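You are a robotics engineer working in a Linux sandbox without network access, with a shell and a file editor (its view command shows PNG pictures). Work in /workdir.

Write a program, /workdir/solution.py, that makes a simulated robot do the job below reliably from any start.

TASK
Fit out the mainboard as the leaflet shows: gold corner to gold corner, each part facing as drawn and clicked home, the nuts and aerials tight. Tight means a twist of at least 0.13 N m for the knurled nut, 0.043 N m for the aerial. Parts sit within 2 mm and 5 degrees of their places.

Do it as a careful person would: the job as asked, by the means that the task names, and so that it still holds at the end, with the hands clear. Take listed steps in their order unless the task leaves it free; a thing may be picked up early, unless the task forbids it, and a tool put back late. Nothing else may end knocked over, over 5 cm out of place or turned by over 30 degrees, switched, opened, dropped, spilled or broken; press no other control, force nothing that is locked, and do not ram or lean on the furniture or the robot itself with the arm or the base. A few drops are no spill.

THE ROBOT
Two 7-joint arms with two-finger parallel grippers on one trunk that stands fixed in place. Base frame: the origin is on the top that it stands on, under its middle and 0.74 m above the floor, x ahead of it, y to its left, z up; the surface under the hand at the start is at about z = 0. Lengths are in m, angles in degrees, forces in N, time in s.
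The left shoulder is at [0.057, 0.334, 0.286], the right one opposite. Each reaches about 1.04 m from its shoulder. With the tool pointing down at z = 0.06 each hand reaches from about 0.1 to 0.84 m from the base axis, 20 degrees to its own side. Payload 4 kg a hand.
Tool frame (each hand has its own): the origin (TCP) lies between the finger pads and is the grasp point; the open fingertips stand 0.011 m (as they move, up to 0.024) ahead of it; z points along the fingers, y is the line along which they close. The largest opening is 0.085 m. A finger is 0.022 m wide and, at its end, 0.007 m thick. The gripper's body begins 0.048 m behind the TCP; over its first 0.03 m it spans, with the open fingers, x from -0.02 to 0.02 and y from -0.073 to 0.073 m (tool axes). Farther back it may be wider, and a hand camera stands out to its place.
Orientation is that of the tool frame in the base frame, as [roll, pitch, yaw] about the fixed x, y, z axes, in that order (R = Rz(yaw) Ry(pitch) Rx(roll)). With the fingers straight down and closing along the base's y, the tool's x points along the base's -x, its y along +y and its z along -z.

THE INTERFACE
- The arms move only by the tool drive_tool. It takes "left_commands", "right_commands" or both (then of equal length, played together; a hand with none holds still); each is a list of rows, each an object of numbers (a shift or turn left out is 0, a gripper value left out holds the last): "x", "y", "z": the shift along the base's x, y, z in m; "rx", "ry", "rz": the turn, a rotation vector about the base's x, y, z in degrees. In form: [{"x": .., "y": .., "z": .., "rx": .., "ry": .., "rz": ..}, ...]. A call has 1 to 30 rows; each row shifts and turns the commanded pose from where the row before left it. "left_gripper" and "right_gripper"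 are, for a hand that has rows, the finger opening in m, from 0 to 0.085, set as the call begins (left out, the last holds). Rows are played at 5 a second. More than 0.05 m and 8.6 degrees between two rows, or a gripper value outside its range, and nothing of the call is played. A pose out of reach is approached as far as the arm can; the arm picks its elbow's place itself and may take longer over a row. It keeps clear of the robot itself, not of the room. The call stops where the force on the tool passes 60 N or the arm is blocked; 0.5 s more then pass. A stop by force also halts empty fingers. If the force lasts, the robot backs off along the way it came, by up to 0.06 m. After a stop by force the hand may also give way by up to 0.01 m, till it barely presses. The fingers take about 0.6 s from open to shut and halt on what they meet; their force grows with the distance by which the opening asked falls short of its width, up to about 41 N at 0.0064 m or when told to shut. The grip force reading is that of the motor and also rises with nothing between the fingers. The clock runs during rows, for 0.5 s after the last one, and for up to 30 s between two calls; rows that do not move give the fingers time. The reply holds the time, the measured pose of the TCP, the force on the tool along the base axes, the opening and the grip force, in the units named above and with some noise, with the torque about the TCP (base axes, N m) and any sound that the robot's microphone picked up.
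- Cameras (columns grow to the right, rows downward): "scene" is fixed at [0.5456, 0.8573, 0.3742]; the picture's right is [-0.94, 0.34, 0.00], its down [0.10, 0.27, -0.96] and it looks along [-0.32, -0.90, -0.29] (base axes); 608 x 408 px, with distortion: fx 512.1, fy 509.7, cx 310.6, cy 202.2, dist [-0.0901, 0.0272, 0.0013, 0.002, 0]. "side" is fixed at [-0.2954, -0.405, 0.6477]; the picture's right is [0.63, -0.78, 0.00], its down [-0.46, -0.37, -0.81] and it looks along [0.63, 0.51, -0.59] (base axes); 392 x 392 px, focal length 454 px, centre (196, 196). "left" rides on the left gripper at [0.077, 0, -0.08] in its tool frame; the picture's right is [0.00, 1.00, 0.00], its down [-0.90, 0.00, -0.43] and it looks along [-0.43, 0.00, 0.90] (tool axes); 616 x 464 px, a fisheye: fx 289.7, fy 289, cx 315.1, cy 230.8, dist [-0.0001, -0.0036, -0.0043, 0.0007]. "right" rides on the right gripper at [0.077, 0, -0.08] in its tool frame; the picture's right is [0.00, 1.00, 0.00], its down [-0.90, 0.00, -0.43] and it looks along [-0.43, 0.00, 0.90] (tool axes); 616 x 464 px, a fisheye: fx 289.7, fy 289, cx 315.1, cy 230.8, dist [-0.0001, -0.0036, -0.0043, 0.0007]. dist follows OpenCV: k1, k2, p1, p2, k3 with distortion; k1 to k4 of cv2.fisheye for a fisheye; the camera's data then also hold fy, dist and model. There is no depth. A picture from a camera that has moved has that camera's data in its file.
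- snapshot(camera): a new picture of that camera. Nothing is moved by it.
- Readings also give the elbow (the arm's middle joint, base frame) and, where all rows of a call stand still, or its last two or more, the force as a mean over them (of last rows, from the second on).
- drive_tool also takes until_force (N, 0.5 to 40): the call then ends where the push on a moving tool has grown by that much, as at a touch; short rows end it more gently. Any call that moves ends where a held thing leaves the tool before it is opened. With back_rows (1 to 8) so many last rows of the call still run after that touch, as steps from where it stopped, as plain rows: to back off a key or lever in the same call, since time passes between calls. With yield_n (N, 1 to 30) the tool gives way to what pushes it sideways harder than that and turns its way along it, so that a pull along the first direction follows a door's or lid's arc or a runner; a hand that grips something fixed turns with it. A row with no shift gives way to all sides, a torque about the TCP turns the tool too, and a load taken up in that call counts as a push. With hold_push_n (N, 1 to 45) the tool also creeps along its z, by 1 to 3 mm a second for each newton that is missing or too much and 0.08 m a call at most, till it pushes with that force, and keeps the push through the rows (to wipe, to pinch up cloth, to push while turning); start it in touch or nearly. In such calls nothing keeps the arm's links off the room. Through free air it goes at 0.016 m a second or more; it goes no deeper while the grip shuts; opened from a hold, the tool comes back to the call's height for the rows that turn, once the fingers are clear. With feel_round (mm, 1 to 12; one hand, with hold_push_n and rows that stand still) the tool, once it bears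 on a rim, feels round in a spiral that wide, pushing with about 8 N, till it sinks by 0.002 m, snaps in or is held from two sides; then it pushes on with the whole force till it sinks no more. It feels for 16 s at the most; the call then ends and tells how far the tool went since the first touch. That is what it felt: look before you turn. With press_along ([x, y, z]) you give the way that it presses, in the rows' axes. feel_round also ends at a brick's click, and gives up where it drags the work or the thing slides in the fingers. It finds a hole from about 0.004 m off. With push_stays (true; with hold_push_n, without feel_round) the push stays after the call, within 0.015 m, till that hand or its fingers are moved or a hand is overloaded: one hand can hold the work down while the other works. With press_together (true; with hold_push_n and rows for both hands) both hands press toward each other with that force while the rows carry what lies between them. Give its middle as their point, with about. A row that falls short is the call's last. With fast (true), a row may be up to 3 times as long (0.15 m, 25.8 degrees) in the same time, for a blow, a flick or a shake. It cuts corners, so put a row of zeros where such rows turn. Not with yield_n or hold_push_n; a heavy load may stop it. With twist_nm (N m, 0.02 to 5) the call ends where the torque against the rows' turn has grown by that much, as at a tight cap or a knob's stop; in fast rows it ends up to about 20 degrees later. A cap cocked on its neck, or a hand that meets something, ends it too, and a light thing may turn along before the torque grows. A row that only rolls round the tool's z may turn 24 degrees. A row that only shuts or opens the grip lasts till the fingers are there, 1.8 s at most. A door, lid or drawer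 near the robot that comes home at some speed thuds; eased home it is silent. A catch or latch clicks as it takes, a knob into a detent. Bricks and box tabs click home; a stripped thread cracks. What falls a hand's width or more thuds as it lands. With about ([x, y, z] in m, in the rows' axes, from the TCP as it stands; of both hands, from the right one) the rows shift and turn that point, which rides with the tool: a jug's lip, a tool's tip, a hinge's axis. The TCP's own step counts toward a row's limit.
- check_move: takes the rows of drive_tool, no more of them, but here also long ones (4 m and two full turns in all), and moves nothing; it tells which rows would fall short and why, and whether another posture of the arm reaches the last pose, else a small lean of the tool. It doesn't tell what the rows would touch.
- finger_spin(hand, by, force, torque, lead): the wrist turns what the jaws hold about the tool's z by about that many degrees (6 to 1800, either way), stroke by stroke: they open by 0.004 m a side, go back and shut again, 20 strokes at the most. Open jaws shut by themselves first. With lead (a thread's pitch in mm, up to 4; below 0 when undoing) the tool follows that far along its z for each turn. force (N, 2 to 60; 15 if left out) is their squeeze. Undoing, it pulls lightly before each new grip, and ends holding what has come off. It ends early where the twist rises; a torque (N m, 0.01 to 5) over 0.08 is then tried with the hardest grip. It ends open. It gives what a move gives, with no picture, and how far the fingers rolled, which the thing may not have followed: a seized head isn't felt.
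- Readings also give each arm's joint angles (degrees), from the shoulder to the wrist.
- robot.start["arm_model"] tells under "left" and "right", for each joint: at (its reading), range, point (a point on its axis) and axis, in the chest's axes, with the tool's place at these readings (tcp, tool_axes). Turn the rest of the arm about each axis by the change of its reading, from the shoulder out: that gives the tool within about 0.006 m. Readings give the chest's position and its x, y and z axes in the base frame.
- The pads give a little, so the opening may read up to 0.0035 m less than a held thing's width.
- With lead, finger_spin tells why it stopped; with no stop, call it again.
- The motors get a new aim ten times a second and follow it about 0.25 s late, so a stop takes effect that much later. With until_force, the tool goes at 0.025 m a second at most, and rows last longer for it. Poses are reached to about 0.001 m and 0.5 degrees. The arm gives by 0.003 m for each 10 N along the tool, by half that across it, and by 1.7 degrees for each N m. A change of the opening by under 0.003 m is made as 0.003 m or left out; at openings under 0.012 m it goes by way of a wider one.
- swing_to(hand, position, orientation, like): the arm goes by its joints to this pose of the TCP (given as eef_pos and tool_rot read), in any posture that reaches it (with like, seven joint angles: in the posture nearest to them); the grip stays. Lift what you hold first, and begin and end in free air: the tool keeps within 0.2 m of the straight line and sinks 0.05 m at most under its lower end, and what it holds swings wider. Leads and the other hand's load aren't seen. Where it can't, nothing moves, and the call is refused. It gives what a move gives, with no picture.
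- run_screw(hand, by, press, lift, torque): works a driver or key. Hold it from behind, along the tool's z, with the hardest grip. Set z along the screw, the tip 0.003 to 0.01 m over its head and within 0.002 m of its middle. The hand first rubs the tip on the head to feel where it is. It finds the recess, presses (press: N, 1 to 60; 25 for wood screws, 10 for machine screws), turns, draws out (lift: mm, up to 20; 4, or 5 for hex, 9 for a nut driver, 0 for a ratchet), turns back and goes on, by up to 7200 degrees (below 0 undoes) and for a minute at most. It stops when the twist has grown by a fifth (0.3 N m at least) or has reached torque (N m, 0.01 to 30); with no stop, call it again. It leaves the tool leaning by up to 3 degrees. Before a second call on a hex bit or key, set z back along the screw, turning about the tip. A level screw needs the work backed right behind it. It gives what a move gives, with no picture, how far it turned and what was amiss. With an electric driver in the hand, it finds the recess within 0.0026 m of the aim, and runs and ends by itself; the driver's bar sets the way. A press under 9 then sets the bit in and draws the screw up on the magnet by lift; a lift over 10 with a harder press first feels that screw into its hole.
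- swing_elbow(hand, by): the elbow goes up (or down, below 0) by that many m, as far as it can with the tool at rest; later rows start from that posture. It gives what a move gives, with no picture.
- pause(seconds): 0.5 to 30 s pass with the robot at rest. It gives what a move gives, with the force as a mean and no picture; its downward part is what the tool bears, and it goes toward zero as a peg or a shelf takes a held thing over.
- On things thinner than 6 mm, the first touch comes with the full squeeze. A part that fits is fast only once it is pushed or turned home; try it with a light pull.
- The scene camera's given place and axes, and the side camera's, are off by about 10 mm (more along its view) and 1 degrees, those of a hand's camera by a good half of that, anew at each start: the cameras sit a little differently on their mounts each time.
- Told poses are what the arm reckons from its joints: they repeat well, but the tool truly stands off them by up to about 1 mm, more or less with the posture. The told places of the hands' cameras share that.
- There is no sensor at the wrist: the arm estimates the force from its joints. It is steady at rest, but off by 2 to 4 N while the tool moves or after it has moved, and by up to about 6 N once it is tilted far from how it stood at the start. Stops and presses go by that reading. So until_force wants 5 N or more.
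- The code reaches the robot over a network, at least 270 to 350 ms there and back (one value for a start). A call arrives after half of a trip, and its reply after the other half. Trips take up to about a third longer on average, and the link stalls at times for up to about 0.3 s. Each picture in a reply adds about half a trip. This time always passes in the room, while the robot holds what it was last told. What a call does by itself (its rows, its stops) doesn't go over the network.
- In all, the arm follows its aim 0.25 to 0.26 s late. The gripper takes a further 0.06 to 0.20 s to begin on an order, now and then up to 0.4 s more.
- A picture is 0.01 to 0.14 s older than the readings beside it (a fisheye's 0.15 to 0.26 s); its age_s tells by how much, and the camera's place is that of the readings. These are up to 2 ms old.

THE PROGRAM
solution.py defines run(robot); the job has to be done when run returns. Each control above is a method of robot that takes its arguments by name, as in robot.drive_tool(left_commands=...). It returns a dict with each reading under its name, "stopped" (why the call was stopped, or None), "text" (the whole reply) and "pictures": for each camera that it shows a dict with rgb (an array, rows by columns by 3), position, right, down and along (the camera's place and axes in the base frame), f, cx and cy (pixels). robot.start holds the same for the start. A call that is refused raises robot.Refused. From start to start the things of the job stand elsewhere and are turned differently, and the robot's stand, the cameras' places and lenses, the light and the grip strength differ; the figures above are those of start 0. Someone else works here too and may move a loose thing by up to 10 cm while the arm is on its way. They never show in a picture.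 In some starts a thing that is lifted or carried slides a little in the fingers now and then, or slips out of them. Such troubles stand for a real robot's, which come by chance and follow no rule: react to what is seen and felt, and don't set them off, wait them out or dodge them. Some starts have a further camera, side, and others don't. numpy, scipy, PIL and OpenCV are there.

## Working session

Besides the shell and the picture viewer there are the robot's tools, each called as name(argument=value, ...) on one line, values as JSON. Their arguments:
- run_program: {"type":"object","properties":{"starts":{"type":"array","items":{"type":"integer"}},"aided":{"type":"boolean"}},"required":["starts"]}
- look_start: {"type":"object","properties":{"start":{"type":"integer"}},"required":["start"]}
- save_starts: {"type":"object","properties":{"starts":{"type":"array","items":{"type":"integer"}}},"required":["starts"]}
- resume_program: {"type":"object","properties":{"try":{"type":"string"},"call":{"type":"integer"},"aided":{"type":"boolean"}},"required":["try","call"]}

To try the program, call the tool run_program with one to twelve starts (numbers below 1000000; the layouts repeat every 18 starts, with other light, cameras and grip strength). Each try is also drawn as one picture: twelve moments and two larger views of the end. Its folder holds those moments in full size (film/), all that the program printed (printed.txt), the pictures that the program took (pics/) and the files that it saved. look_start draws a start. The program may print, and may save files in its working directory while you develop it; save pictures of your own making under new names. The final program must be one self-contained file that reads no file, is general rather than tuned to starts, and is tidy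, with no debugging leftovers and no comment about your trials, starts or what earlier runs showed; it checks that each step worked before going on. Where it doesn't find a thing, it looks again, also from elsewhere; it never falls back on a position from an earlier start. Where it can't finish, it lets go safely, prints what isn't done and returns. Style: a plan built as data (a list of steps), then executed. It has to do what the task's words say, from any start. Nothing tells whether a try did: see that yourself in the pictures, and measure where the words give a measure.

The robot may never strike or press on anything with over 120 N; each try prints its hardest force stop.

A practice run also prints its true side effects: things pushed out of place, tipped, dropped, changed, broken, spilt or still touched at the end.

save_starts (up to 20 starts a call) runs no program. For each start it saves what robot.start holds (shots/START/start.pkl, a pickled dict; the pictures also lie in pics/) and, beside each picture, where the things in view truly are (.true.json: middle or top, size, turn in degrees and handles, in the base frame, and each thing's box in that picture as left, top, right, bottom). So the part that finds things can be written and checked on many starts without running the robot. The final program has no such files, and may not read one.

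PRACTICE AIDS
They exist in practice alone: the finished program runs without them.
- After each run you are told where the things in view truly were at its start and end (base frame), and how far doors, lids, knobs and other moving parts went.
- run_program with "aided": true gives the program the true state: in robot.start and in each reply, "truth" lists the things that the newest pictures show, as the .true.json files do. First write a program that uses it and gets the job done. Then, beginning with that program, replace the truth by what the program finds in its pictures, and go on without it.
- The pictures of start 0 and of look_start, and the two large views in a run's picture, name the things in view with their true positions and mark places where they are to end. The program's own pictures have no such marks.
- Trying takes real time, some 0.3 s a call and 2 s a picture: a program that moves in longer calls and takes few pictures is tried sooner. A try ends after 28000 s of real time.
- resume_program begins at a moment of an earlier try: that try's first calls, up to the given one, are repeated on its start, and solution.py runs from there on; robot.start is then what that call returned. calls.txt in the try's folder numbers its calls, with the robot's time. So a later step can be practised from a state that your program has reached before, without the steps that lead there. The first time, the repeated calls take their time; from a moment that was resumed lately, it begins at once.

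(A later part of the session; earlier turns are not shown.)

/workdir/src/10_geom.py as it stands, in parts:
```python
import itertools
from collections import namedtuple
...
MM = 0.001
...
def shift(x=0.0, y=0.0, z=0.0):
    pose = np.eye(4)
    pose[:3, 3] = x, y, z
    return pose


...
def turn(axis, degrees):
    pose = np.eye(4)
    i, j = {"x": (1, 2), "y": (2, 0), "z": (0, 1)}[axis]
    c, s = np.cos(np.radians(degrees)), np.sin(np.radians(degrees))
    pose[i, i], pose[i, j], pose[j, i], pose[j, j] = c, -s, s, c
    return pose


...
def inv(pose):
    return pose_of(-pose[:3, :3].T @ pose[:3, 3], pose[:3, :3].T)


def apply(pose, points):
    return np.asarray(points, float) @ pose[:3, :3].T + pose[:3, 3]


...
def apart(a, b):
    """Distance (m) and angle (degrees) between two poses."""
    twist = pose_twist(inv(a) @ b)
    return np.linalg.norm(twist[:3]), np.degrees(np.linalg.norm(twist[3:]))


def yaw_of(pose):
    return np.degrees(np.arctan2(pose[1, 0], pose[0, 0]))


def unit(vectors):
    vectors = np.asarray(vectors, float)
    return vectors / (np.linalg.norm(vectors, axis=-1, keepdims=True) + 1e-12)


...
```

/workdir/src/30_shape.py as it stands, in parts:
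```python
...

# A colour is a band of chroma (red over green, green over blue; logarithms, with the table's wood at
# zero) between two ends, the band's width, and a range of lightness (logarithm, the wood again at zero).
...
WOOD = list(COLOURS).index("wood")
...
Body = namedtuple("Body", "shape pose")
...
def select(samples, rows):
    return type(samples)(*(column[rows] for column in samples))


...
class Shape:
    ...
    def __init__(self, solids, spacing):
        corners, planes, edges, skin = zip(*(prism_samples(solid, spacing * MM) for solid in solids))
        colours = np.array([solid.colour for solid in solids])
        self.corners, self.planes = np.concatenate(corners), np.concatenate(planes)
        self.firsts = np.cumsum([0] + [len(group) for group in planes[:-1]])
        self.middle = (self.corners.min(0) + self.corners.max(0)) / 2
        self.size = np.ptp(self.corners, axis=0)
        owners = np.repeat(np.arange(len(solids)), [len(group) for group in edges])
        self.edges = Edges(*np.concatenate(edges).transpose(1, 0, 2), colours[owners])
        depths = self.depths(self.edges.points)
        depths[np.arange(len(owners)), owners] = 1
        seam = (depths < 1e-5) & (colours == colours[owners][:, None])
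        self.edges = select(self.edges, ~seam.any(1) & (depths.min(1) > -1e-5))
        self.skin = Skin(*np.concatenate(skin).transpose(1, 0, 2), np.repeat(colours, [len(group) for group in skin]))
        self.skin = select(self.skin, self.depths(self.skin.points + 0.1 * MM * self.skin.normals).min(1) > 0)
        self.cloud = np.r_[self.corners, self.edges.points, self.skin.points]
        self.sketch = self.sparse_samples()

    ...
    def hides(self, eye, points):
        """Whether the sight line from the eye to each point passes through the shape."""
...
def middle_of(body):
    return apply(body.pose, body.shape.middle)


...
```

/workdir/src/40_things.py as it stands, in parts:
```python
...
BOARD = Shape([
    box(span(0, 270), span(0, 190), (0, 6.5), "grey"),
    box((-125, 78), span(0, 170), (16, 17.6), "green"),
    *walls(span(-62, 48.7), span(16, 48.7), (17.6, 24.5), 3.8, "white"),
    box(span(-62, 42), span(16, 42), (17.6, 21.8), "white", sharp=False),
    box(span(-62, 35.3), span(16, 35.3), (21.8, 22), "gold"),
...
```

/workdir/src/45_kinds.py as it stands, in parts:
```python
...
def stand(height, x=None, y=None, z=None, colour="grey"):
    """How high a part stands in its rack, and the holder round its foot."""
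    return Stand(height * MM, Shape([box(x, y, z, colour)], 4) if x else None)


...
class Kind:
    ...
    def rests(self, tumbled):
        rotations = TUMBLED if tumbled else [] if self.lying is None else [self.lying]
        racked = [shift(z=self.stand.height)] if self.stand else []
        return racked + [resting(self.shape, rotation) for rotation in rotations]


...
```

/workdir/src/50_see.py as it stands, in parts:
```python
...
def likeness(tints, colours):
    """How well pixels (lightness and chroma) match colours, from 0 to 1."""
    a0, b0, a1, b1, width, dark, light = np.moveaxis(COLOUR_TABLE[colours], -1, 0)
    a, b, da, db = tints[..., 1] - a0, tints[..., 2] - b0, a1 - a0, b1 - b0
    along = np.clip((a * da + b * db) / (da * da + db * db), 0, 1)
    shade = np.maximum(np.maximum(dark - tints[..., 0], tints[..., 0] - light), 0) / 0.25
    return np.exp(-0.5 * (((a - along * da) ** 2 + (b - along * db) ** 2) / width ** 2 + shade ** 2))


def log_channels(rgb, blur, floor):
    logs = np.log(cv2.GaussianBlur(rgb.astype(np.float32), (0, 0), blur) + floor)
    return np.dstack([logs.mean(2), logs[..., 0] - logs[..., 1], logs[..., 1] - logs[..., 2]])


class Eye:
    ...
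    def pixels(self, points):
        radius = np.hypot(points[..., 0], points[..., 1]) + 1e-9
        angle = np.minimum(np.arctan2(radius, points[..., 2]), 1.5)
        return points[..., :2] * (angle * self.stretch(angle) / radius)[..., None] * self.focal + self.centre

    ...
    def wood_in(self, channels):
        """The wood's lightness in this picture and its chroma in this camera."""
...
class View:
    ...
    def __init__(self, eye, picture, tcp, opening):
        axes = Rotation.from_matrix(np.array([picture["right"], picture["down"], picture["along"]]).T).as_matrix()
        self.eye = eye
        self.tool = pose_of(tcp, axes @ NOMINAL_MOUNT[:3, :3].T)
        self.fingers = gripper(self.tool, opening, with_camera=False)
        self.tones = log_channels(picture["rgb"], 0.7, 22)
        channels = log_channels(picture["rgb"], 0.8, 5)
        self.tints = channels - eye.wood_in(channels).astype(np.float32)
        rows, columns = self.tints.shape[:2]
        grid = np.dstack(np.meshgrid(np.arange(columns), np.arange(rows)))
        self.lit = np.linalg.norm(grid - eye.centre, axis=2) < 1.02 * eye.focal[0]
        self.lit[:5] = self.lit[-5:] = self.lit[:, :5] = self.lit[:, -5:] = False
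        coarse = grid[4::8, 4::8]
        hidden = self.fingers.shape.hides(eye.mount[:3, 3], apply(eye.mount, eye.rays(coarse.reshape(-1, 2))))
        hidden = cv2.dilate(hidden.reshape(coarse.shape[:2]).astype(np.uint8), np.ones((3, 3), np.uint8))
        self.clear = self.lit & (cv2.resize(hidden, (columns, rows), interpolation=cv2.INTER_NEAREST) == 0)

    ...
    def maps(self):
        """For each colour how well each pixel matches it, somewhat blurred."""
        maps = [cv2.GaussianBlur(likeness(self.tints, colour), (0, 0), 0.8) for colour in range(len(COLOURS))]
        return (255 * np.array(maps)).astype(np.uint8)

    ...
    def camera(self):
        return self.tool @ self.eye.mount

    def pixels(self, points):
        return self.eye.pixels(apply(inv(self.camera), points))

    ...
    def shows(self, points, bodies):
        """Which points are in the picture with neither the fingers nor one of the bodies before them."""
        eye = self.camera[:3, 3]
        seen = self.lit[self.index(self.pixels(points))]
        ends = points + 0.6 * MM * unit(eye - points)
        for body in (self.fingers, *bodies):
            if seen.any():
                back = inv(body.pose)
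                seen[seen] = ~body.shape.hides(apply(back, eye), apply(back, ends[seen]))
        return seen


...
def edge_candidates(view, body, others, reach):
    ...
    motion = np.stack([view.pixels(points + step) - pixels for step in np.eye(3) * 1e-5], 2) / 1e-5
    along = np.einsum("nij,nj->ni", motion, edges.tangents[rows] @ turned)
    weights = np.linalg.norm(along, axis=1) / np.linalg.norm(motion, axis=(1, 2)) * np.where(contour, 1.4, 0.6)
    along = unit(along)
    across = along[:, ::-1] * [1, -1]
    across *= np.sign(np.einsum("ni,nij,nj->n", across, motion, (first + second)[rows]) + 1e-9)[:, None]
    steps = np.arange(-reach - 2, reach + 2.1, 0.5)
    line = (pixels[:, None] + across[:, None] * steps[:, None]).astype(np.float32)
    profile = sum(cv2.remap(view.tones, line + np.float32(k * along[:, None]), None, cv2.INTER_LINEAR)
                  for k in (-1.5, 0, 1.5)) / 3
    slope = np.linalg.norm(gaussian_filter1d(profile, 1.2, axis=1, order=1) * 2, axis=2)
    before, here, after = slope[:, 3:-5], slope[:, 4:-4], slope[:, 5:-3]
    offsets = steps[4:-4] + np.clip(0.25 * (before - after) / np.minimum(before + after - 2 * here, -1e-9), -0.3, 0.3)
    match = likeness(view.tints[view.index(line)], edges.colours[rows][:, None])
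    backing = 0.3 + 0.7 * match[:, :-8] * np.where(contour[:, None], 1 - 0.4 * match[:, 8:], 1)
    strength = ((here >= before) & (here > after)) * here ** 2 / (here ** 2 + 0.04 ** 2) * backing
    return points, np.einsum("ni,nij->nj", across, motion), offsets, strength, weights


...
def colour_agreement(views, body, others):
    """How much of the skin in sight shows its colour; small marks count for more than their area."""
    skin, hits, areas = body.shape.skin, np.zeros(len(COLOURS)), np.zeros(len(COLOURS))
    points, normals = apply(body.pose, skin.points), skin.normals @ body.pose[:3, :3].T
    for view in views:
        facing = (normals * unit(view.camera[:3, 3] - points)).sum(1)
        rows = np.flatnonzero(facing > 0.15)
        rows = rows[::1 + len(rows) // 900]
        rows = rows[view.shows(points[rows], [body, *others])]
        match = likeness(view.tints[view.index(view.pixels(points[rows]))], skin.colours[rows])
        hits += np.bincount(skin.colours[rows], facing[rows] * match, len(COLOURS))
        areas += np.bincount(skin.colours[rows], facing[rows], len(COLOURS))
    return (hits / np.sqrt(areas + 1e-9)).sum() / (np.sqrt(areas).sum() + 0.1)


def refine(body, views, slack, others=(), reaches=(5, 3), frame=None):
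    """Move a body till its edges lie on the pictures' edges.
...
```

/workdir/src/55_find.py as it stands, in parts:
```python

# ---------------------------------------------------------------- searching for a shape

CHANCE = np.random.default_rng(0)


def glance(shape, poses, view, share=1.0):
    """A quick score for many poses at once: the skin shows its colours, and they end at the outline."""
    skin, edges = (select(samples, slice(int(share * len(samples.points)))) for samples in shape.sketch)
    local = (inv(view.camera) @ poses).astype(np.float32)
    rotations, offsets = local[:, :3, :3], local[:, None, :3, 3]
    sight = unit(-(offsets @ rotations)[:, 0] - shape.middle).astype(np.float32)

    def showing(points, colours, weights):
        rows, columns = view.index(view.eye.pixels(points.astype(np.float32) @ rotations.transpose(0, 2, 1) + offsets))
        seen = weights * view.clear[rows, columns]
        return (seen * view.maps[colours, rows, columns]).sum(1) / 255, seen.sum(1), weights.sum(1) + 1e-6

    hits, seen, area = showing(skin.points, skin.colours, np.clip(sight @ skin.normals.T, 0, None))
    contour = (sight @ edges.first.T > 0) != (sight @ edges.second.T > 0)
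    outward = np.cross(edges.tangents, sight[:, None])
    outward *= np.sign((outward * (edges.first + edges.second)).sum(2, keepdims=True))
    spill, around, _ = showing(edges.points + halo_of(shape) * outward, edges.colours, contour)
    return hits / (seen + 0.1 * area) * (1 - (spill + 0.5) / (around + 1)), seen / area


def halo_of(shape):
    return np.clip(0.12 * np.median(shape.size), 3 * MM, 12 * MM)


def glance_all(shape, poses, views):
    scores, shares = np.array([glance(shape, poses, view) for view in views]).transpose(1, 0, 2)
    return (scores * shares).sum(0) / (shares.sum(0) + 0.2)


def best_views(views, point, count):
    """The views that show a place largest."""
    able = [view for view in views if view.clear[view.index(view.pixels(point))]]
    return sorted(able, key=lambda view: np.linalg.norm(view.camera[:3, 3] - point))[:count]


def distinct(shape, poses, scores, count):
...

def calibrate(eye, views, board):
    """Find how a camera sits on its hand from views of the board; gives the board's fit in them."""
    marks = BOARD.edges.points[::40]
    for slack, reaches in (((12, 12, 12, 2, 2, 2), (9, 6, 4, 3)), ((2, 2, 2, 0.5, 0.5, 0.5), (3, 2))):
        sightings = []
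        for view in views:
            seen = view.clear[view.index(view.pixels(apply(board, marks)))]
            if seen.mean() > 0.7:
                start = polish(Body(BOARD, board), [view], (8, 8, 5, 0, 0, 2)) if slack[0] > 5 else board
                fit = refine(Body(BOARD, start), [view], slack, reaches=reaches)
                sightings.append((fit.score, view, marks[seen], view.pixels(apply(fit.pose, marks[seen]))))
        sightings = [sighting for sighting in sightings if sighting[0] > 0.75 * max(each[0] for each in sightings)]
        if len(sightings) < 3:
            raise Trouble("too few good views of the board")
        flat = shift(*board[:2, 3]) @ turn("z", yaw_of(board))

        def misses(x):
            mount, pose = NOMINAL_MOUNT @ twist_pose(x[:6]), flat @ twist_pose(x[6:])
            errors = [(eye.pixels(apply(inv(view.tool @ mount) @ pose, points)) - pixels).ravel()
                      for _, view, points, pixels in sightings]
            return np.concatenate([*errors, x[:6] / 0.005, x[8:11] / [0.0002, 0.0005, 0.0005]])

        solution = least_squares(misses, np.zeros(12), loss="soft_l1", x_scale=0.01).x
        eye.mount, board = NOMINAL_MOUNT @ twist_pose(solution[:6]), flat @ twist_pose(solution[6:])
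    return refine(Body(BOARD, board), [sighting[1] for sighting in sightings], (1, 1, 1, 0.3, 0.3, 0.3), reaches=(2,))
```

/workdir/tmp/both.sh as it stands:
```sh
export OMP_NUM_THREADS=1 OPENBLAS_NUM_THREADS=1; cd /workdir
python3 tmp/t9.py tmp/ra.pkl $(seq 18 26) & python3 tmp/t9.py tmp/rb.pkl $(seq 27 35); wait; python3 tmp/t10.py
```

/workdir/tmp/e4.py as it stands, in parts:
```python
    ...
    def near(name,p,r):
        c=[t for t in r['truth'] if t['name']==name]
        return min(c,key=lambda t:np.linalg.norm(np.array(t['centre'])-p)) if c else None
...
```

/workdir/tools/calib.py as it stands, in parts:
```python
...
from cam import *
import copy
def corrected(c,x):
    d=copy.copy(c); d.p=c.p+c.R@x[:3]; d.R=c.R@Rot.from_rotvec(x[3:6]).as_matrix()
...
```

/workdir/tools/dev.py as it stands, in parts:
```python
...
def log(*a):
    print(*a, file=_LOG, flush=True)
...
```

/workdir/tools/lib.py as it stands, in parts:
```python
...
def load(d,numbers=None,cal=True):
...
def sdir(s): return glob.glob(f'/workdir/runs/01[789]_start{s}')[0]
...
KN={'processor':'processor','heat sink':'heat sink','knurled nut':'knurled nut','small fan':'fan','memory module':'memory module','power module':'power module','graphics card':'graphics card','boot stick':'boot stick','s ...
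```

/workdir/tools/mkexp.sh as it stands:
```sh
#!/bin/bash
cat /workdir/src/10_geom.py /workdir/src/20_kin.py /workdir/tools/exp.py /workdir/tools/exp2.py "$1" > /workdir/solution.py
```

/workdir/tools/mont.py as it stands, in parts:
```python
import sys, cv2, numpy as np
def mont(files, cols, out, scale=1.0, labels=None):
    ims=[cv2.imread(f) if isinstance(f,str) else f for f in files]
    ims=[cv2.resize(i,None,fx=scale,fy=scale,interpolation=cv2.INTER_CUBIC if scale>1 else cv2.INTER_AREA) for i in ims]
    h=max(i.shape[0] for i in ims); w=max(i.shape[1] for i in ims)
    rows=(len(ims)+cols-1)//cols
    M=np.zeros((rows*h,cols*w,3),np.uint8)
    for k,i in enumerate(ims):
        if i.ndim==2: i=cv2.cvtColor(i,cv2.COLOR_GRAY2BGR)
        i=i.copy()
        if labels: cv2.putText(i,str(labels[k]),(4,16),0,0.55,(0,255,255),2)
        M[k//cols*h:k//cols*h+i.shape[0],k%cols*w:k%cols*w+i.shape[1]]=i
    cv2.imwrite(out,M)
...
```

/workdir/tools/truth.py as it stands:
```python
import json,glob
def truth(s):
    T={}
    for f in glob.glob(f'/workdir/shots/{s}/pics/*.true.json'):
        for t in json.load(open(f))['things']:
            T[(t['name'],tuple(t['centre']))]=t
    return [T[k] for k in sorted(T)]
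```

```bash
cd /workdir; python3 - <<'E'
s=open('src/30_shape.py').read()
s=s.replace('''        self.corners, self.planes = np.concatenate(corners), np.concatenate(planes)
''','''        self.blocks = corners
        self.corners, self.planes = np.concatenate(corners), np.concatenate(planes)
''')
s=s.replace('''        self.size = np.ptp(self.corners, axis=0)
''','''        self.size = np.ptp(self.corners, axis=0)
        self.radius = np.linalg.norm(self.size) / 2
''')
open('src/30_shape.py','w').write(s)
s=open('src/50_see.py').read()
s=s.replace('''            if seen.any():
                back = inv(body.pose)
                seen[seen] = ~body.shape.hides(apply(back, eye), apply(back, ends[seen]))
        return seen
''','''            near = seen & (np.linalg.norm(np.cross(sight, middle_of(body) - eye), axis=1) < body.shape.radius)
            if near.any():
                back = inv(body.pose)
                seen[near] = ~body.shape.hides(apply(back, eye), apply(back, ends[near]))
        return seen

    def covered_by(self, bodies):
        """The pixels that the bodies take up."""
        mask = np.zeros(self.lit.shape, np.uint8)
        for shape, pose in bodies:
            for block in shape.blocks:
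                between = (block[:, None] + block[None]).reshape(-1, 3) / 2 if len(block) <= 8 else block
                cv2.fillConvexPoly(mask, cv2.convexHull(np.int32(np.rint(self.pixels(apply(pose, between))))), 1)
        return mask > 0

    def without(self, bodies):
        """The same view, with what the bodies take up left out."""
        view = copy.copy(self)
        view.maps, view.clear = self.maps, self.clear & ~self.covered_by(bodies)
        return view
''')
s=s.replace('''        ends = points + 0.6 * MM * unit(eye - points)
''','''        sight = unit(eye - points)
        ends = points + 0.6 * MM * sight
''')
s=s.replace('''    profile = sum(cv2.remap(view.tones, line + np.float32(k * along[:, None]), None, cv2.INTER_LINEAR)
                  for k in (-1.5, 0, 1.5)) / 3
    slope = np.linalg.norm(gaussian_filter1d(profile, 1.2, axis=1, order=1) * 2, axis=2)
''','''    profiles = [cv2.remap(view.tones, line + np.float32(k * along[:, None]), None, cv2.INTER_LINEAR) for k in (-1.5, 0, 1.5)]
    slope = np.linalg.norm(gaussian_filter1d(sum(profiles) / 3, 1.2, axis=1, order=1) * 2, axis=2)
    askew = np.linalg.norm(profiles[2] - profiles[0], axis=2)[:, 4:-4] / 3
''')
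s=s.replace("here ** 2 / (here ** 2 + 0.04 ** 2) * backing","here ** 2 / (here ** 2 + 0.035 ** 2 + 4 * askew ** 2) * backing")
s=s.replace('''    return (hits / np.sqrt(areas + 1e-9)).sum() / (np.sqrt(areas).sum() + 0.1)''','''    if not areas.any():
        return 0.0
    return np.exp(np.average(np.log(0.1 + 0.9 * hits / (areas + 1e-9)), weights=np.sqrt(areas)))''')
open('src/50_see.py','w').write(s)
s=open('src/10_geom.py').read()
s=s.replace("import itertools","import copy\nimport itertools")
open('src/10_geom.py','w').write(s)

s=open('src/55_find.py').read()
j=s.index('def calibrate(')
s='''

# ---------------------------------------------------------------- searching for a shape

CHANCE = np.random.default_rng(0)


def halo_of(shape):
    return np.clip(0.12 * np.median(shape.size), 3 * MM, 12 * MM)


def view_weights(views, points, count):
    """For each point, weights for the few views that show it largest."""
    weights = np.array([view.clear[view.index(view.pixels(points))]
                        / np.linalg.norm(points - view.camera[:3, 3], axis=1) ** 2 for view in views])
    return np.where(weights >= np.sort(weights, 0)[-min(count, len(views))], weights, 0)


def best_views(views, point, count):
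    return [view for view, weight in zip(views, view_weights(views, point[None], count)[:, 0]) if weight > 0]


def glance_at(view, shape, poses, share):
    skin, edges = (select(samples, slice(int(share * len(samples.points)))) for samples in shape.sketch)
    local = (inv(view.camera) @ poses).astype(np.float32)
    rotations, offsets = local[:, :3, :3], local[:, None, :3, 3]
    sight = unit(-(offsets @ rotations)[:, 0] - shape.middle).astype(np.float32)

    def index(points):
        return view.index(view.eye.pixels(points.astype(np.float32) @ rotations.transpose(0, 2, 1) + offsets))

    rows, columns = index(skin.points)
    facing = np.clip(sight @ skin.normals.T, 0, None)
    seen = facing * view.clear[rows, columns]
    inside = (seen * view.maps[skin.colours, rows, columns]).sum(1) / 255 / (seen.sum(1) + 0.1 * facing.sum(1) + 1e-6)
    outward = np.cross(edges.tangents, sight[:, None])
    outward *= np.sign((outward * (edges.first + edges.second)).sum(2, keepdims=True))
    rows, columns = index(edges.points + halo_of(shape) * outward)
    contour = ((sight @ edges.first.T > 0) != (sight @ edges.second.T > 0)) & view.clear[rows, columns]
    ending = (1 - view.maps[edges.colours, rows, columns] / 255) * (0.3 + 0.7 * view.maps[WOOD, rows, columns] / 255)
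    return inside * (contour * ending).sum(1) / (contour.sum(1) + 1)


def glance(shape, poses, views, count=4, share=1.0):
    """A quick score for many poses at once: the skin shows its colours, and at the outline the wood begins."""
    weights = view_weights(views, poses[:, :3, :3] @ shape.middle + poses[:, :3, 3], count)
    scores = np.zeros(len(poses))
    for view, weight in zip(views, weights):
        if weight.any():
            scores[weight > 0] += weight[weight > 0] * glance_at(view, shape, poses[weight > 0], share)
    return scores / (weights.sum(0) + 1)


def proposals(shape, rest, views, centre, radius):
    """Likely poses for a shape that stands in a rest within a radius of a place."""
    step, middle = 1.3 * halo_of(shape), apply(rest, shape.middle)
    lever = np.linalg.norm(apply(rest, shape.corners)[:, :2] - middle[:2], axis=1).max()
    spots = np.mgrid[-radius:radius:step, -radius:radius:step].reshape(2, -1).T
    spots = spots[np.linalg.norm(spots, axis=1) < radius] + centre[:2]
    spots = np.c_[spots, np.full(len(spots), middle[2])]
    weights, colours = view_weights(views, spots, 4), np.unique(shape.skin.colours)
    matches = [view.maps[colours].max(0)[view.index(view.pixels(spots))] for view in views]
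    spots = spots[(weights * matches).sum(0) > 90 * (weights.sum(0) + 1)]
    if not len(spots):
        return np.zeros((0, 4, 4))
    found = []
    for yaw in np.linspace(0, 360, int(4.5 * lever / step), endpoint=False):
        poses = np.tile(turn("z", yaw) @ shift(*-middle) @ rest, (len(spots), 1, 1))
        poses[:, :3, 3] += spots
        found.append(poses[np.argsort(-glance(shape, poses, views, 2, 0.2))[:60]])
    return np.concatenate(found)


def distinct(shape, poses, scores, count):
    """The best poses, each well away from the better ones."""
    middles, chosen, scores = poses[:, :3, :3] @ shape.middle + poses[:, :3, 3], [], scores.copy()
    while len(chosen) < count and scores.max() > 0:
        chosen.append(scores.argmax())
        scores[np.linalg.norm(middles - middles[chosen[-1]], axis=1) < min(0.025, shape.radius)] = 0
    return poses[chosen]


def polish(body, views, slack):
    """Climb to the best quick score by ever smaller random steps; slack as for refine."""
    shape, pose = body
    for scale in (1.0, 0.7, 0.45, 0.3, 0.2):
        steps = CHANCE.normal(size=(120, 6)) * np.r_[np.multiply(slack[:3], MM), np.radians(slack[3:])] * scale
        steps[0] = 0
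        moves, middle = np.tile(np.eye(4), (len(steps), 1, 1)), apply(pose, shape.middle)
        moves[:, :3, :3], moves[:, :3, 3] = Rotation.from_rotvec(steps[:, 3:]).as_matrix(), middle + steps[:, :3]
        poses = moves @ shift(*-middle) @ pose
        pose = poses[glance(shape, poses, views).argmax()]
    return pose


def look_alikes(body):
    """The poses in which a body's bounding box fills the same room, the same side up."""
    shape, pose = body
    up = np.abs(pose[2, :3]).argmax()
    first, second = np.delete(shape.size, up)
    return [pose @ shift(*shape.middle) @ turn("xyz"[up], angle) @ shift(*-shape.middle)
            for angle in range(0, 360, 90 if abs(first - second) < 0.3 * max(first, second) else 180)]


def search(shape, rests, views, centre, radius, others=(), play=(1.0, 1.0), fit_at=refine):
    """Fits of a shape near a place, best first; play is how far (mm, degrees) it may be from its rests."""
    open_views, halo = [view.without(others) for view in views], halo_of(shape)
    slack = (halo / MM, halo / MM, play[0], play[1], play[1], np.degrees(halo / shape.radius))
    poses = np.concatenate([proposals(shape, rest, open_views, centre, radius) for rest in rests])
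    if not len(poses):
        return []
    fits = []
    for pose in distinct(shape, poses, glance(shape, poses, open_views), 5):
        chosen = best_views(views, apply(pose, shape.middle), 4)
        starts = [polish(Body(shape, alike), open_views, slack) for alike in look_alikes(Body(shape, pose))]
        fit = max((fit_at(Body(shape, start), chosen, slack, others) for start in starts), key=lambda fit: fit.score)
        fits.append((fit.score * np.sqrt(glance(shape, fit.pose[None], open_views)[0]), fit))
    return sorted(fits, key=lambda ranked: -ranked[0])


'''+s[j:]
open('src/55_find.py','w').write(s)
E
cat > tmp/t9.py <<'E'
exec(open('/workdir/tools/lib.py').read())
PO=pickle.load(open('tmp/poses.pkl','rb')); res={}
ORDER=['graphics card','memory module','drive','aerial','boot stick','processor','fan','heat sink','power module','knurled nut']
only=os.environ.get('K')
for s in map(int,sys.argv[2:]):
    d=sdir(s); V=load(d); known=[Body(BOARD,pickle.load(open(d+'/cal.pkl','rb'))['left'][1])]
    for name in ORDER:
        K=KINDS[name]; T=[P for n,P in PO[s] if KN[n]==name]; t0=time.time()
        def hold(P): return [Body(K.stand.holder,shift(*P[:2,3],K.stand.height)@turn('z',yaw_of(P)))] if K.stand and K.stand.holder and P[2,2]>0.9 else []
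        if not only or any(o in name for o in only.split(',')):
            fits=search(K.shape,K.rests(False),V,np.array([0.3,0.05]),0.55,known,play=(2,2),fit_at=lambda b,v,sl,o:refine(b,v,sl,[*o,*hold(b.pose)]))
            rows=[]
            for rank,f in fits:
                m=apply(f.pose,K.shape.middle); e=min((np.linalg.norm(m-apply(P,K.shape.middle)),i) for i,P in enumerate(T)); P=T[e[1]]
                ang=min(apart(f.pose,P@turn('z',a))[1] for a in (K.turns if len(K.turns)<6 else range(0,360,2)))
                rows.append((rank,f.score,f.colour,e[0]*1000,ang,e[1],*m))
            res[s,name]=(np.array(rows).reshape(-1,9),len(T),time.time()-t0)
        for P in T: known+=[Body(K.shape,P),*hold(P)]
pickle.dump(res,open(sys.argv[1],'wb'))
E
time bash tmp/both.sh
```

```text
graphics card  true [0. 0. 0.] false [0.06 0.11] near-wrong [0.15 0.2 ] err [3.59 6.54] t 3.0
      (18, [0.0], 0.06, 0.16, [0.47, 0.12, 0.04])
      (19, [0.0], 0.06, 0.16, [0.47, -0.01, 0.04])
      (21, [0.0], 0.07, 0.16, [0.46, -0.01, 0.04])
      (22, [0.0], 0.06, 0.16, [0.47, 0.02, 0.04])
      (23, [0.0], 0.06, 0.17, [0.42, 0.02, 0.03])
      (25, [0.0], 0.07, 0.2, [0.47, 0.07, 0.04])
      (26, [0.0], 0.07, 0.17, [0.46, 0.03, 0.04])
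      (27, [0.0], 0.06, 0.14, [0.45, 0.07, 0.05])
memory module  true [0.   0.   0.34] false [0.2  0.27] near-wrong [0.   0.24] err [ 3.37 10.71] t 6.4
      (24, [0.43, 0.0], 0.22, 0.0, [0.26, 0.37, 0.02])
      (27, [0.32, 0.0], 0.21, 0.0, [0.32, 0.22, 0.02])
      (28, [0.35, 0.0], 0.19, 0.0, [0.33, 0.12, 0.02])
      (30, [0.39, 0.0], 0.18, 0.0, [0.28, 0.07, 0.02])
      (31, [0.38, 0.0], 0.2, 0.0, [0.33, 0.22, 0.02])
drive          true [0.   0.28 0.32] false [0.13 0.18] near-wrong [0.   0.21] err [2.59 5.28] t 1.3
      (18, [0.0], 0.14, 0.0, [0.27, 0.33, 0.06])
aerial         true [0.24 0.26 0.3 ] false [0.11 0.21] near-wrong [0. 0.] err [2.46 1.28] t 2.0
      (19, [0.24, 0.26], 0.21, 0.0, [0.28, 0.22, 0.04])
boot stick     true [0. 0. 0.] false [0.13 0.21] near-wrong [0.13 0.26] err [ 2.13 11.63] t 3.5
      (19, [0.0], 0.12, 0.17, [0.36, 0.21, 0.03])
      (20, [0.0], 0.12, 0.13, [0.36, 0.31, 0.03])
      (21, [0.0], 0.13, 0.16, [0.35, 0.21, 0.03])
      (22, [0.0], 0.21, 0.0, [-0.04, -0.16, 0.03])
      (25, [0.0], 0.13, 0.0, [-0.04, 0.21, 0.02])
      (26, [0.0], 0.15, 0.19, [0.36, 0.26, 0.03])
      (27, [0.0], 0.13, 0.0, [-0.03, -0.15, 0.03])
      (28, [0.0], 0.12, 0.26, [0.36, 0.21, 0.03])
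processor      true [0.3  0.31 0.35] false [0.16 0.18] near-wrong [0. 0.] err [1.15 3.11] t 3.1
fan            true [0.   0.34 0.43] false [0.15 0.21] near-wrong [0. 0.] err [1.36 1.46] t 2.1
      (30, [0.0], 0.11, 0.0, [0.31, 0.32, 0.01])
heat sink      true [0.  0.  0.4] false [0.24 0.3 ] near-wrong [0.   0.19] err [1.06 0.93] t 3.2
      (21, [0.0], 0.3, 0.0, [0.34, -0.48, 0.02])
      (23, [0.0], 0.24, 0.0, [0.54, -0.38, 0.02])
      (31, [0.0], 0.23, 0.0, [0.53, 0.11, 0.02])
      (32, [0.0], 0.17, 0.0, [0.03, 0.0, 0.01])
      (33, [0.0], 0.22, 0.0, [0.34, -0.39, 0.01])
      (34, [0.0], 0.25, 0.0, [0.34, -0.39, 0.02])
      (35, [0.0], 0.29, 0.0, [0.29, -0.33, 0.01])
power module   true [0.   0.   0.12] false [0.09 0.13] near-wrong [0.09 0.31] err [1.6  6.81] t 5.3
      (18, [0.0], 0.1, 0.2, [0.37, 0.18, 0.01])
      (22, [0.0], 0.11, 0.3, [0.49, 0.34, 0.0])
      (23, [0.0], 0.09, 0.31, [0.49, 0.3, 0.0])
      (25, [0.0], 0.08, 0.18, [0.16, 0.2, 0.0])
      (26, [0.0], 0.1, 0.29, [0.41, 0.34, 0.01])
      (29, [0.0], 0.09, 0.3, [0.29, 0.36, 0.01])
      (30, [0.0], 0.09, 0.29, [0.22, 0.21, 0.0])
      (32, [0.0], 0.11, 0.21, [0.54, 0.25, 0.01])
knurled nut    true [0. 0. 0.] false [0.29 0.33] near-wrong [0.   0.23] err [ 3.42 12.82] t 5.6
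      (18, [0.0, 0.3], 0.29, 0.0, [0.29, 0.49, 0.01])
      (19, [0.0, 0.0], 0.26, 0.0, [0.24, 0.35, 0.01])
      (20, [0.0, 0.0], 0.29, 0.0, [0.29, 0.43, 0.01])
      (21, [0.0, 0.36], 0.29, 0.0, [0.44, 0.13, 0.01])
      (22, [0.0, 0.32], 0.26, 0.0, [0.24, 0.4, 0.01])
      (23, [0.36, 0.0], 0.29, 0.0, [0.39, 0.18, 0.01])
      (24, [0.0, 0.0], 0.32, 0.0, [0.24, 0.56, 0.01])
      (25, [0.0, 0.34], 0.32, 0.0, [0.23, 0.45, 0.01])
real	5m27.243s
user	10m39.804s
sys	0m0.908s
```

```bash
cd /workdir; cat > tmp/t11.py <<'E'
exec(open('/workdir/tools/lib.py').read())
PO=pickle.load(open('tmp/poses.pkl','rb')); ims=[]
for a in sys.argv[1:]:
    s,n=a.split(':'); s=int(s); d=sdir(s); V=load(d); known=[Body(BOARD,pickle.load(open(d+'/cal.pkl','rb'))['left'][1])]
    name,P=[x for x in PO[s] if n in x[0]][0]; K=KINDS[KN[name]]; S=K.shape; m=apply(P,S.middle)
    O=[v.without(known) for v in V]; w=view_weights(O,m[None],4)[:,0]
    print(a,'true glance',glance(S,P[None],O),[(i,round(float(w[i])),round(float(glance_at(O[i],S,P[None],1)[0]),2),round(float(glance_at(O[i],S,P[None],.2)[0]),2)) for i in np.flatnonzero(w)])
    ps=np.concatenate([proposals(S,r,O,np.array([.3,.05]),.55) for r in K.rests(False)]); sc=glance(S,ps,O); e=np.linalg.norm(ps[:,:3,:3]@S.middle+ps[:,:3,3]-m,axis=1)
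    print('  n',len(ps),'near',(e<.01).sum(),sc[e<.01].max(initial=0),'best',sc.max(), 'fit',np.array(refine(Body(S,P),best_views(V,m,4),(2,2,2,2,2,2),known)[1:4]))
    i=np.argmax(w); v=O[i]; c=v.pixels(m).astype(int); r=int(max(35,S.radius*330/np.linalg.norm(v.camera[:3,3]-m))); sl=np.s_[max(0,c[1]-r):c[1]+r,max(0,c[0]-r):c[0]+r]
    col=np.bincount(S.skin.colours).argmax()
    for im in (v.rgb[...,::-1],v.maps[col],v.maps[WOOD]*v.clear): ims.append(cv2.resize(im[sl],(200,200)))
mont(ims,6,'tmp/m.png')
E
python3 tmp/t11.py 21:sink 34:sink 18:card 20:nut 24:nut 22:power 25:stick 30:fan
```

```text
21:sink true glance [0.26] [(np.int64(4), 9, 0.23, 0.04), (np.int64(5), 9, 0.22, 0.12), (np.int64(10), 6, 0.29, 0.27), (np.int64(13), 8, 0.36, 0.29)]
  n 2160 near 0 0.0 best 0.3576518895557339 fit [0.64 0.45 0.91]
34:sink true glance [0.36] [(np.int64(5), 12, 0.38, 0.17), (np.int64(8), 9, 0.1, 0.07), (np.int64(10), 7, 0.49, 0.42), (np.int64(13), 7, 0.53, 0.5)]
  n 2160 near 2 0.23818662215357747 best 0.3488180287337013 fit [0.62 0.44 0.87]
18:card true glance [0.15] [(np.int64(0), 7, 0.17, 0.16), (np.int64(2), 10, 0.17, 0.17), (np.int64(4), 7, 0.16, 0.16), (np.int64(9), 9, 0.13, 0.06)]
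  n 1740 near 13 0.1537205756112363 best 0.17183219907546418 fit [0.49 0.39 0.61]
20:nut true glance [0.22] [(np.int64(3), 11, 0.07, 0.06), (np.int64(4), 10, 0.33, 0.35), (np.int64(12), 11, 0.25, 0.25), (np.int64(13), 10, 0.27, 0.28)]
  n 1140 near 0 0.0 best 0.40940965781479954 fit [0.54 0.34 0.85]
24:nut true glance [0.17] [(np.int64(1), 7, 0.04, 0.02), (np.int64(3), 9, 0.32, 0.18), (np.int64(6), 7, 0.09, 0.09), (np.int64(12), 13, 0.2, 0.1)]
  n 1140 near 4 0.17958252533707017 best 0.4251165538794725 fit [0.55 0.34 0.9 ]
22:power true glance [0.14] [(np.int64(0), 9, 0.16, 0.11), (np.int64(1), 7, 0.14, 0.09), (np.int64(3), 3, 0.13, 0.11), (np.int64(5), 3, 0.13, 0.08)]
  n 2580 near 101 0.28371407677629207 best 0.28371407677629207 fit [0.19 0.09 0.44]
25:stick true glance [0.2] [(np.int64(0), 8, 0.13, 0.17), (np.int64(1), 9, 0.24, 0.21), (np.int64(10), 5, 0.26, 0.33), (np.int64(13), 6, 0.19, 0.21)]
  n 600 near 19 0.22162448721881725 best 0.2572226090447906 fit [0.41 0.26 0.67]
30:fan true glance [0.25] [(np.int64(3), 11, 0.38, 0.42), (np.int64(5), 9, 0.4, 0.4), (np.int64(12), 13, 0.13, 0.12), (np.int64(13), 11, 0.16, 0.17)]
  n 1200 near 9 0.18792361575070332 best 0.21599224863803393 fit [0.47 0.44 0.51]
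```

View /workdir/tmp/m.png

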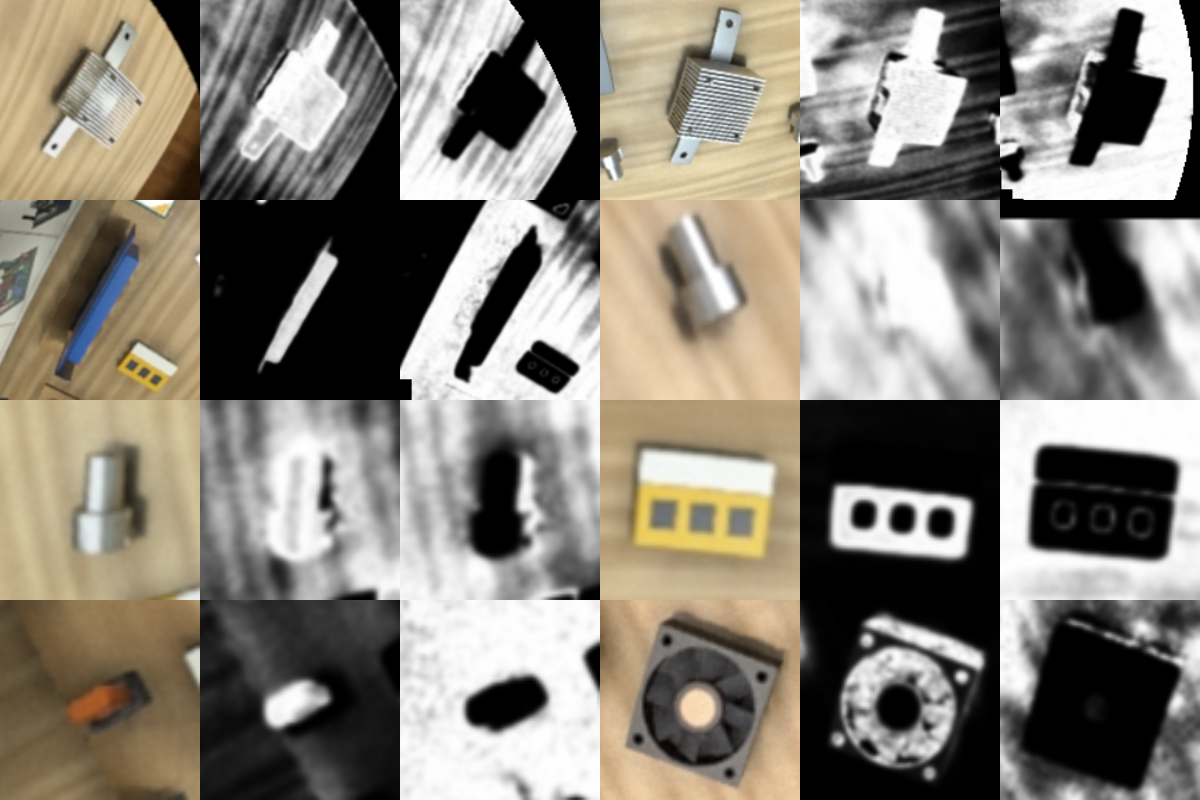

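```bash
cd /workdir; python3 - <<'E'
s=open('src/30_shape.py').read()
i=s.index('# A colour is'); j=s.index('WOOD = ')
s=s[:i]+'''# A colour is one or two bands. A band runs between two chromas (red over green, green over blue;
# logarithms, with the table's wood at zero) and has a width, a range of lightness (a logarithm, the
# wood again at zero) and a weight.
NEUTRAL = np.float32([-0.15, -0.23])
PLAIN = (-0.19, -0.29, -0.11, -0.18, 0.05)
COLOURS = {
    "wood": [(-0.02, -0.03, 0.10, 0.12, 0.05, -1.2, 0.6, 1)],
    "grey": [(*PLAIN, -1.4, 0.1, 1), (-0.11, -0.18, 0.00, -0.03, 0.05, -1.8, -0.8, 0.7)],
    "black": [(*PLAIN, -3.0, -0.5, 1), (-0.20, -0.28, 0.05, 0.05, 0.08, -3.0, -1.1, 1)],
    "white": [(*PLAIN, -0.4, 1.0, 1), (-0.11, -0.18, -0.03, -0.06, 0.05, -0.8, -0.2, 0.5)],
    "metal": [(*PLAIN, -1.3, 1.0, 1), (-0.11, -0.18, 0.00, -0.02, 0.04, -1.2, -0.4, 0.6)],
    "mirror": [(*PLAIN, -1.2, 1.0, 1), (-0.11, -0.20, 0.12, -0.12, 0.06, -1.2, -0.3, 1)],
    "green": [(-0.33, -0.10, -1.10, 0.08, 0.10, -2.0, 0.2, 1)],
    "teal": [(-0.30, -0.15, -1.00, -0.10, 0.10, -2.0, 0.1, 1)],
    "blue": [(-0.40, -0.60, -1.00, -0.90, 0.12, -2.0, 0.1, 1), (-0.20, -0.40, -0.60, -0.60, 0.10, -3.0, -1.0, 0.8)],
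    "red": [(0.30, -0.22, 1.10, -0.05, 0.11, -2.0, 0.3, 1)],
    "orange": [(0.26, 0.16, 0.66, 0.76, 0.10, -1.5, 0.4, 1)],
    "gold": [(-0.02, 0.28, 0.25, 1.20, 0.09, -1.3, 0.5, 1)],
}
COLOUR_TABLE = np.float32([(bands[0], bands[-1]) for bands in COLOURS.values()])
'''+s[j:]
open('src/30_shape.py','w').write(s)
s=open('src/50_see.py').read()
i=s.index('    a0, b0, a1'); j=s.index('def log_channels')
s=s[:i]+'''    matches = []
    for band in range(2):
        a0, b0, a1, b1, width, dark, light, weight = np.moveaxis(COLOUR_TABLE[colours, band], -1, 0)
        a, b, da, db = tints[..., 1] - a0, tints[..., 2] - b0, a1 - a0, b1 - b0
        along = np.clip((a * da + b * db) / (da * da + db * db), 0, 1)
        shade = np.maximum(np.maximum(dark - tints[..., 0], tints[..., 0] - light), 0) / 0.2
        matches.append(weight * np.exp(-0.5 * (((a - along * da) ** 2 + (b - along * db) ** 2) / width ** 2 + shade ** 2)))
    return np.maximum(*matches)


def without_glare(tints):
    """Give the colours back the depth that the lamp's sheen takes from the wood around them."""
    small = cv2.resize(tints, None, fx=0.25, fy=0.25, interpolation=cv2.INTER_AREA)
    pallor = small[..., 1:] @ NEUTRAL / (NEUTRAL @ NEUTRAL)
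    wooden = np.linalg.norm(small[..., 1:] - pallor[..., None] * NEUTRAL, axis=2) < 0.04
    wooden &= (pallor < 0.62) & (small[..., 0] > -0.3)
    wooden = cv2.erode(wooden.astype(np.float32), np.ones((3, 3)))
    sheen = cv2.GaussianBlur(wooden * pallor, (0, 0), 6) / (cv2.GaussianBlur(wooden, (0, 0), 6) + 0.03)
    sheen = cv2.resize(np.clip(sheen, 0, 0.5), tints.shape[1::-1])
    return np.dstack([tints[..., 0], NEUTRAL + (tints[..., 1:] - NEUTRAL) / (1 - sheen[..., None])])


'''+s[j:]
s=s.replace("self.tints = channels - eye.wood_in(channels).astype(np.float32)","self.tints = without_glare(channels - eye.wood_in(channels).astype(np.float32))")
open('src/50_see.py','w').write(s)
E
python3 tmp/t11.py 21:sink 34:sink 18:card 20:nut 24:nut 19:nut 25:stick 30:fan
```

```text
21:sink true glance [0.36] [(np.int64(4), 9, 0.42, 0.17), (np.int64(5), 9, 0.3, 0.22), (np.int64(10), 6, 0.36, 0.4), (np.int64(13), 8, 0.41, 0.3)]
  n 2160 near 12 0.3605149314532374 best 0.3605149314532374 fit [0.58 0.44 0.76]
34:sink true glance [0.42] [(np.int64(5), 12, 0.48, 0.29), (np.int64(8), 9, 0.3, 0.23), (np.int64(10), 7, 0.5, 0.36), (np.int64(13), 7, 0.45, 0.45)]
  n 2160 near 30 0.38252028192670817 best 0.38252028192670817 fit [0.59 0.45 0.79]
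18:card true glance [0.16] [(np.int64(0), 7, 0.18, 0.16), (np.int64(2), 10, 0.18, 0.16), (np.int64(4), 7, 0.15, 0.14), (np.int64(9), 9, 0.14, 0.06)]
  n 1740 near 11 0.1853862954873907 best 0.2128068286723776 fit [0.47 0.4  0.56]
20:nut true glance [0.37] [(np.int64(3), 11, 0.43, 0.36), (np.int64(4), 10, 0.37, 0.21), (np.int64(12), 11, 0.35, 0.32), (np.int64(13), 10, 0.38, 0.35)]
  n 1140 near 26 0.3718581254732721 best 0.39081891854207795 fit [0.49 0.33 0.73]
24:nut true glance [0.36] [(np.int64(1), 7, 0.33, 0.28), (np.int64(3), 9, 0.4, 0.31), (np.int64(6), 7, 0.31, 0.27), (np.int64(12), 13, 0.39, 0.33)]
  n 1140 near 33 0.3530202909804894 best 0.39781108514523017 fit [0.47 0.32 0.69]
19:nut true glance [0.32] [(np.int64(6), 7, 0.28, 0.25), (np.int64(7), 9, 0.36, 0.2), (np.int64(8), 9, 0.43, 0.41), (np.int64(11), 7, 0.24, 0.23)]
  n 1140 near 16 0.32640313594217574 best 0.3753317197580279 fit [0.41 0.25 0.67]
25:stick true glance [0.21] [(np.int64(0), 8, 0.16, 0.2), (np.int64(1), 9, 0.27, 0.23), (np.int64(10), 5, 0.25, 0.33), (np.int64(13), 6, 0.19, 0.2)]
  n 600 near 31 0.2300793909656182 best 0.24597128284911313 fit [0.4  0.26 0.64]
30:fan true glance [0.3] [(np.int64(3), 11, 0.42, 0.4), (np.int64(5), 9, 0.41, 0.38), (np.int64(12), 13, 0.2, 0.19), (np.int64(13), 11, 0.24, 0.21)]
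  n 1200 near 11 0.20813898339506667 best 0.21089067814060344 fit [0.51 0.5  0.51]
```

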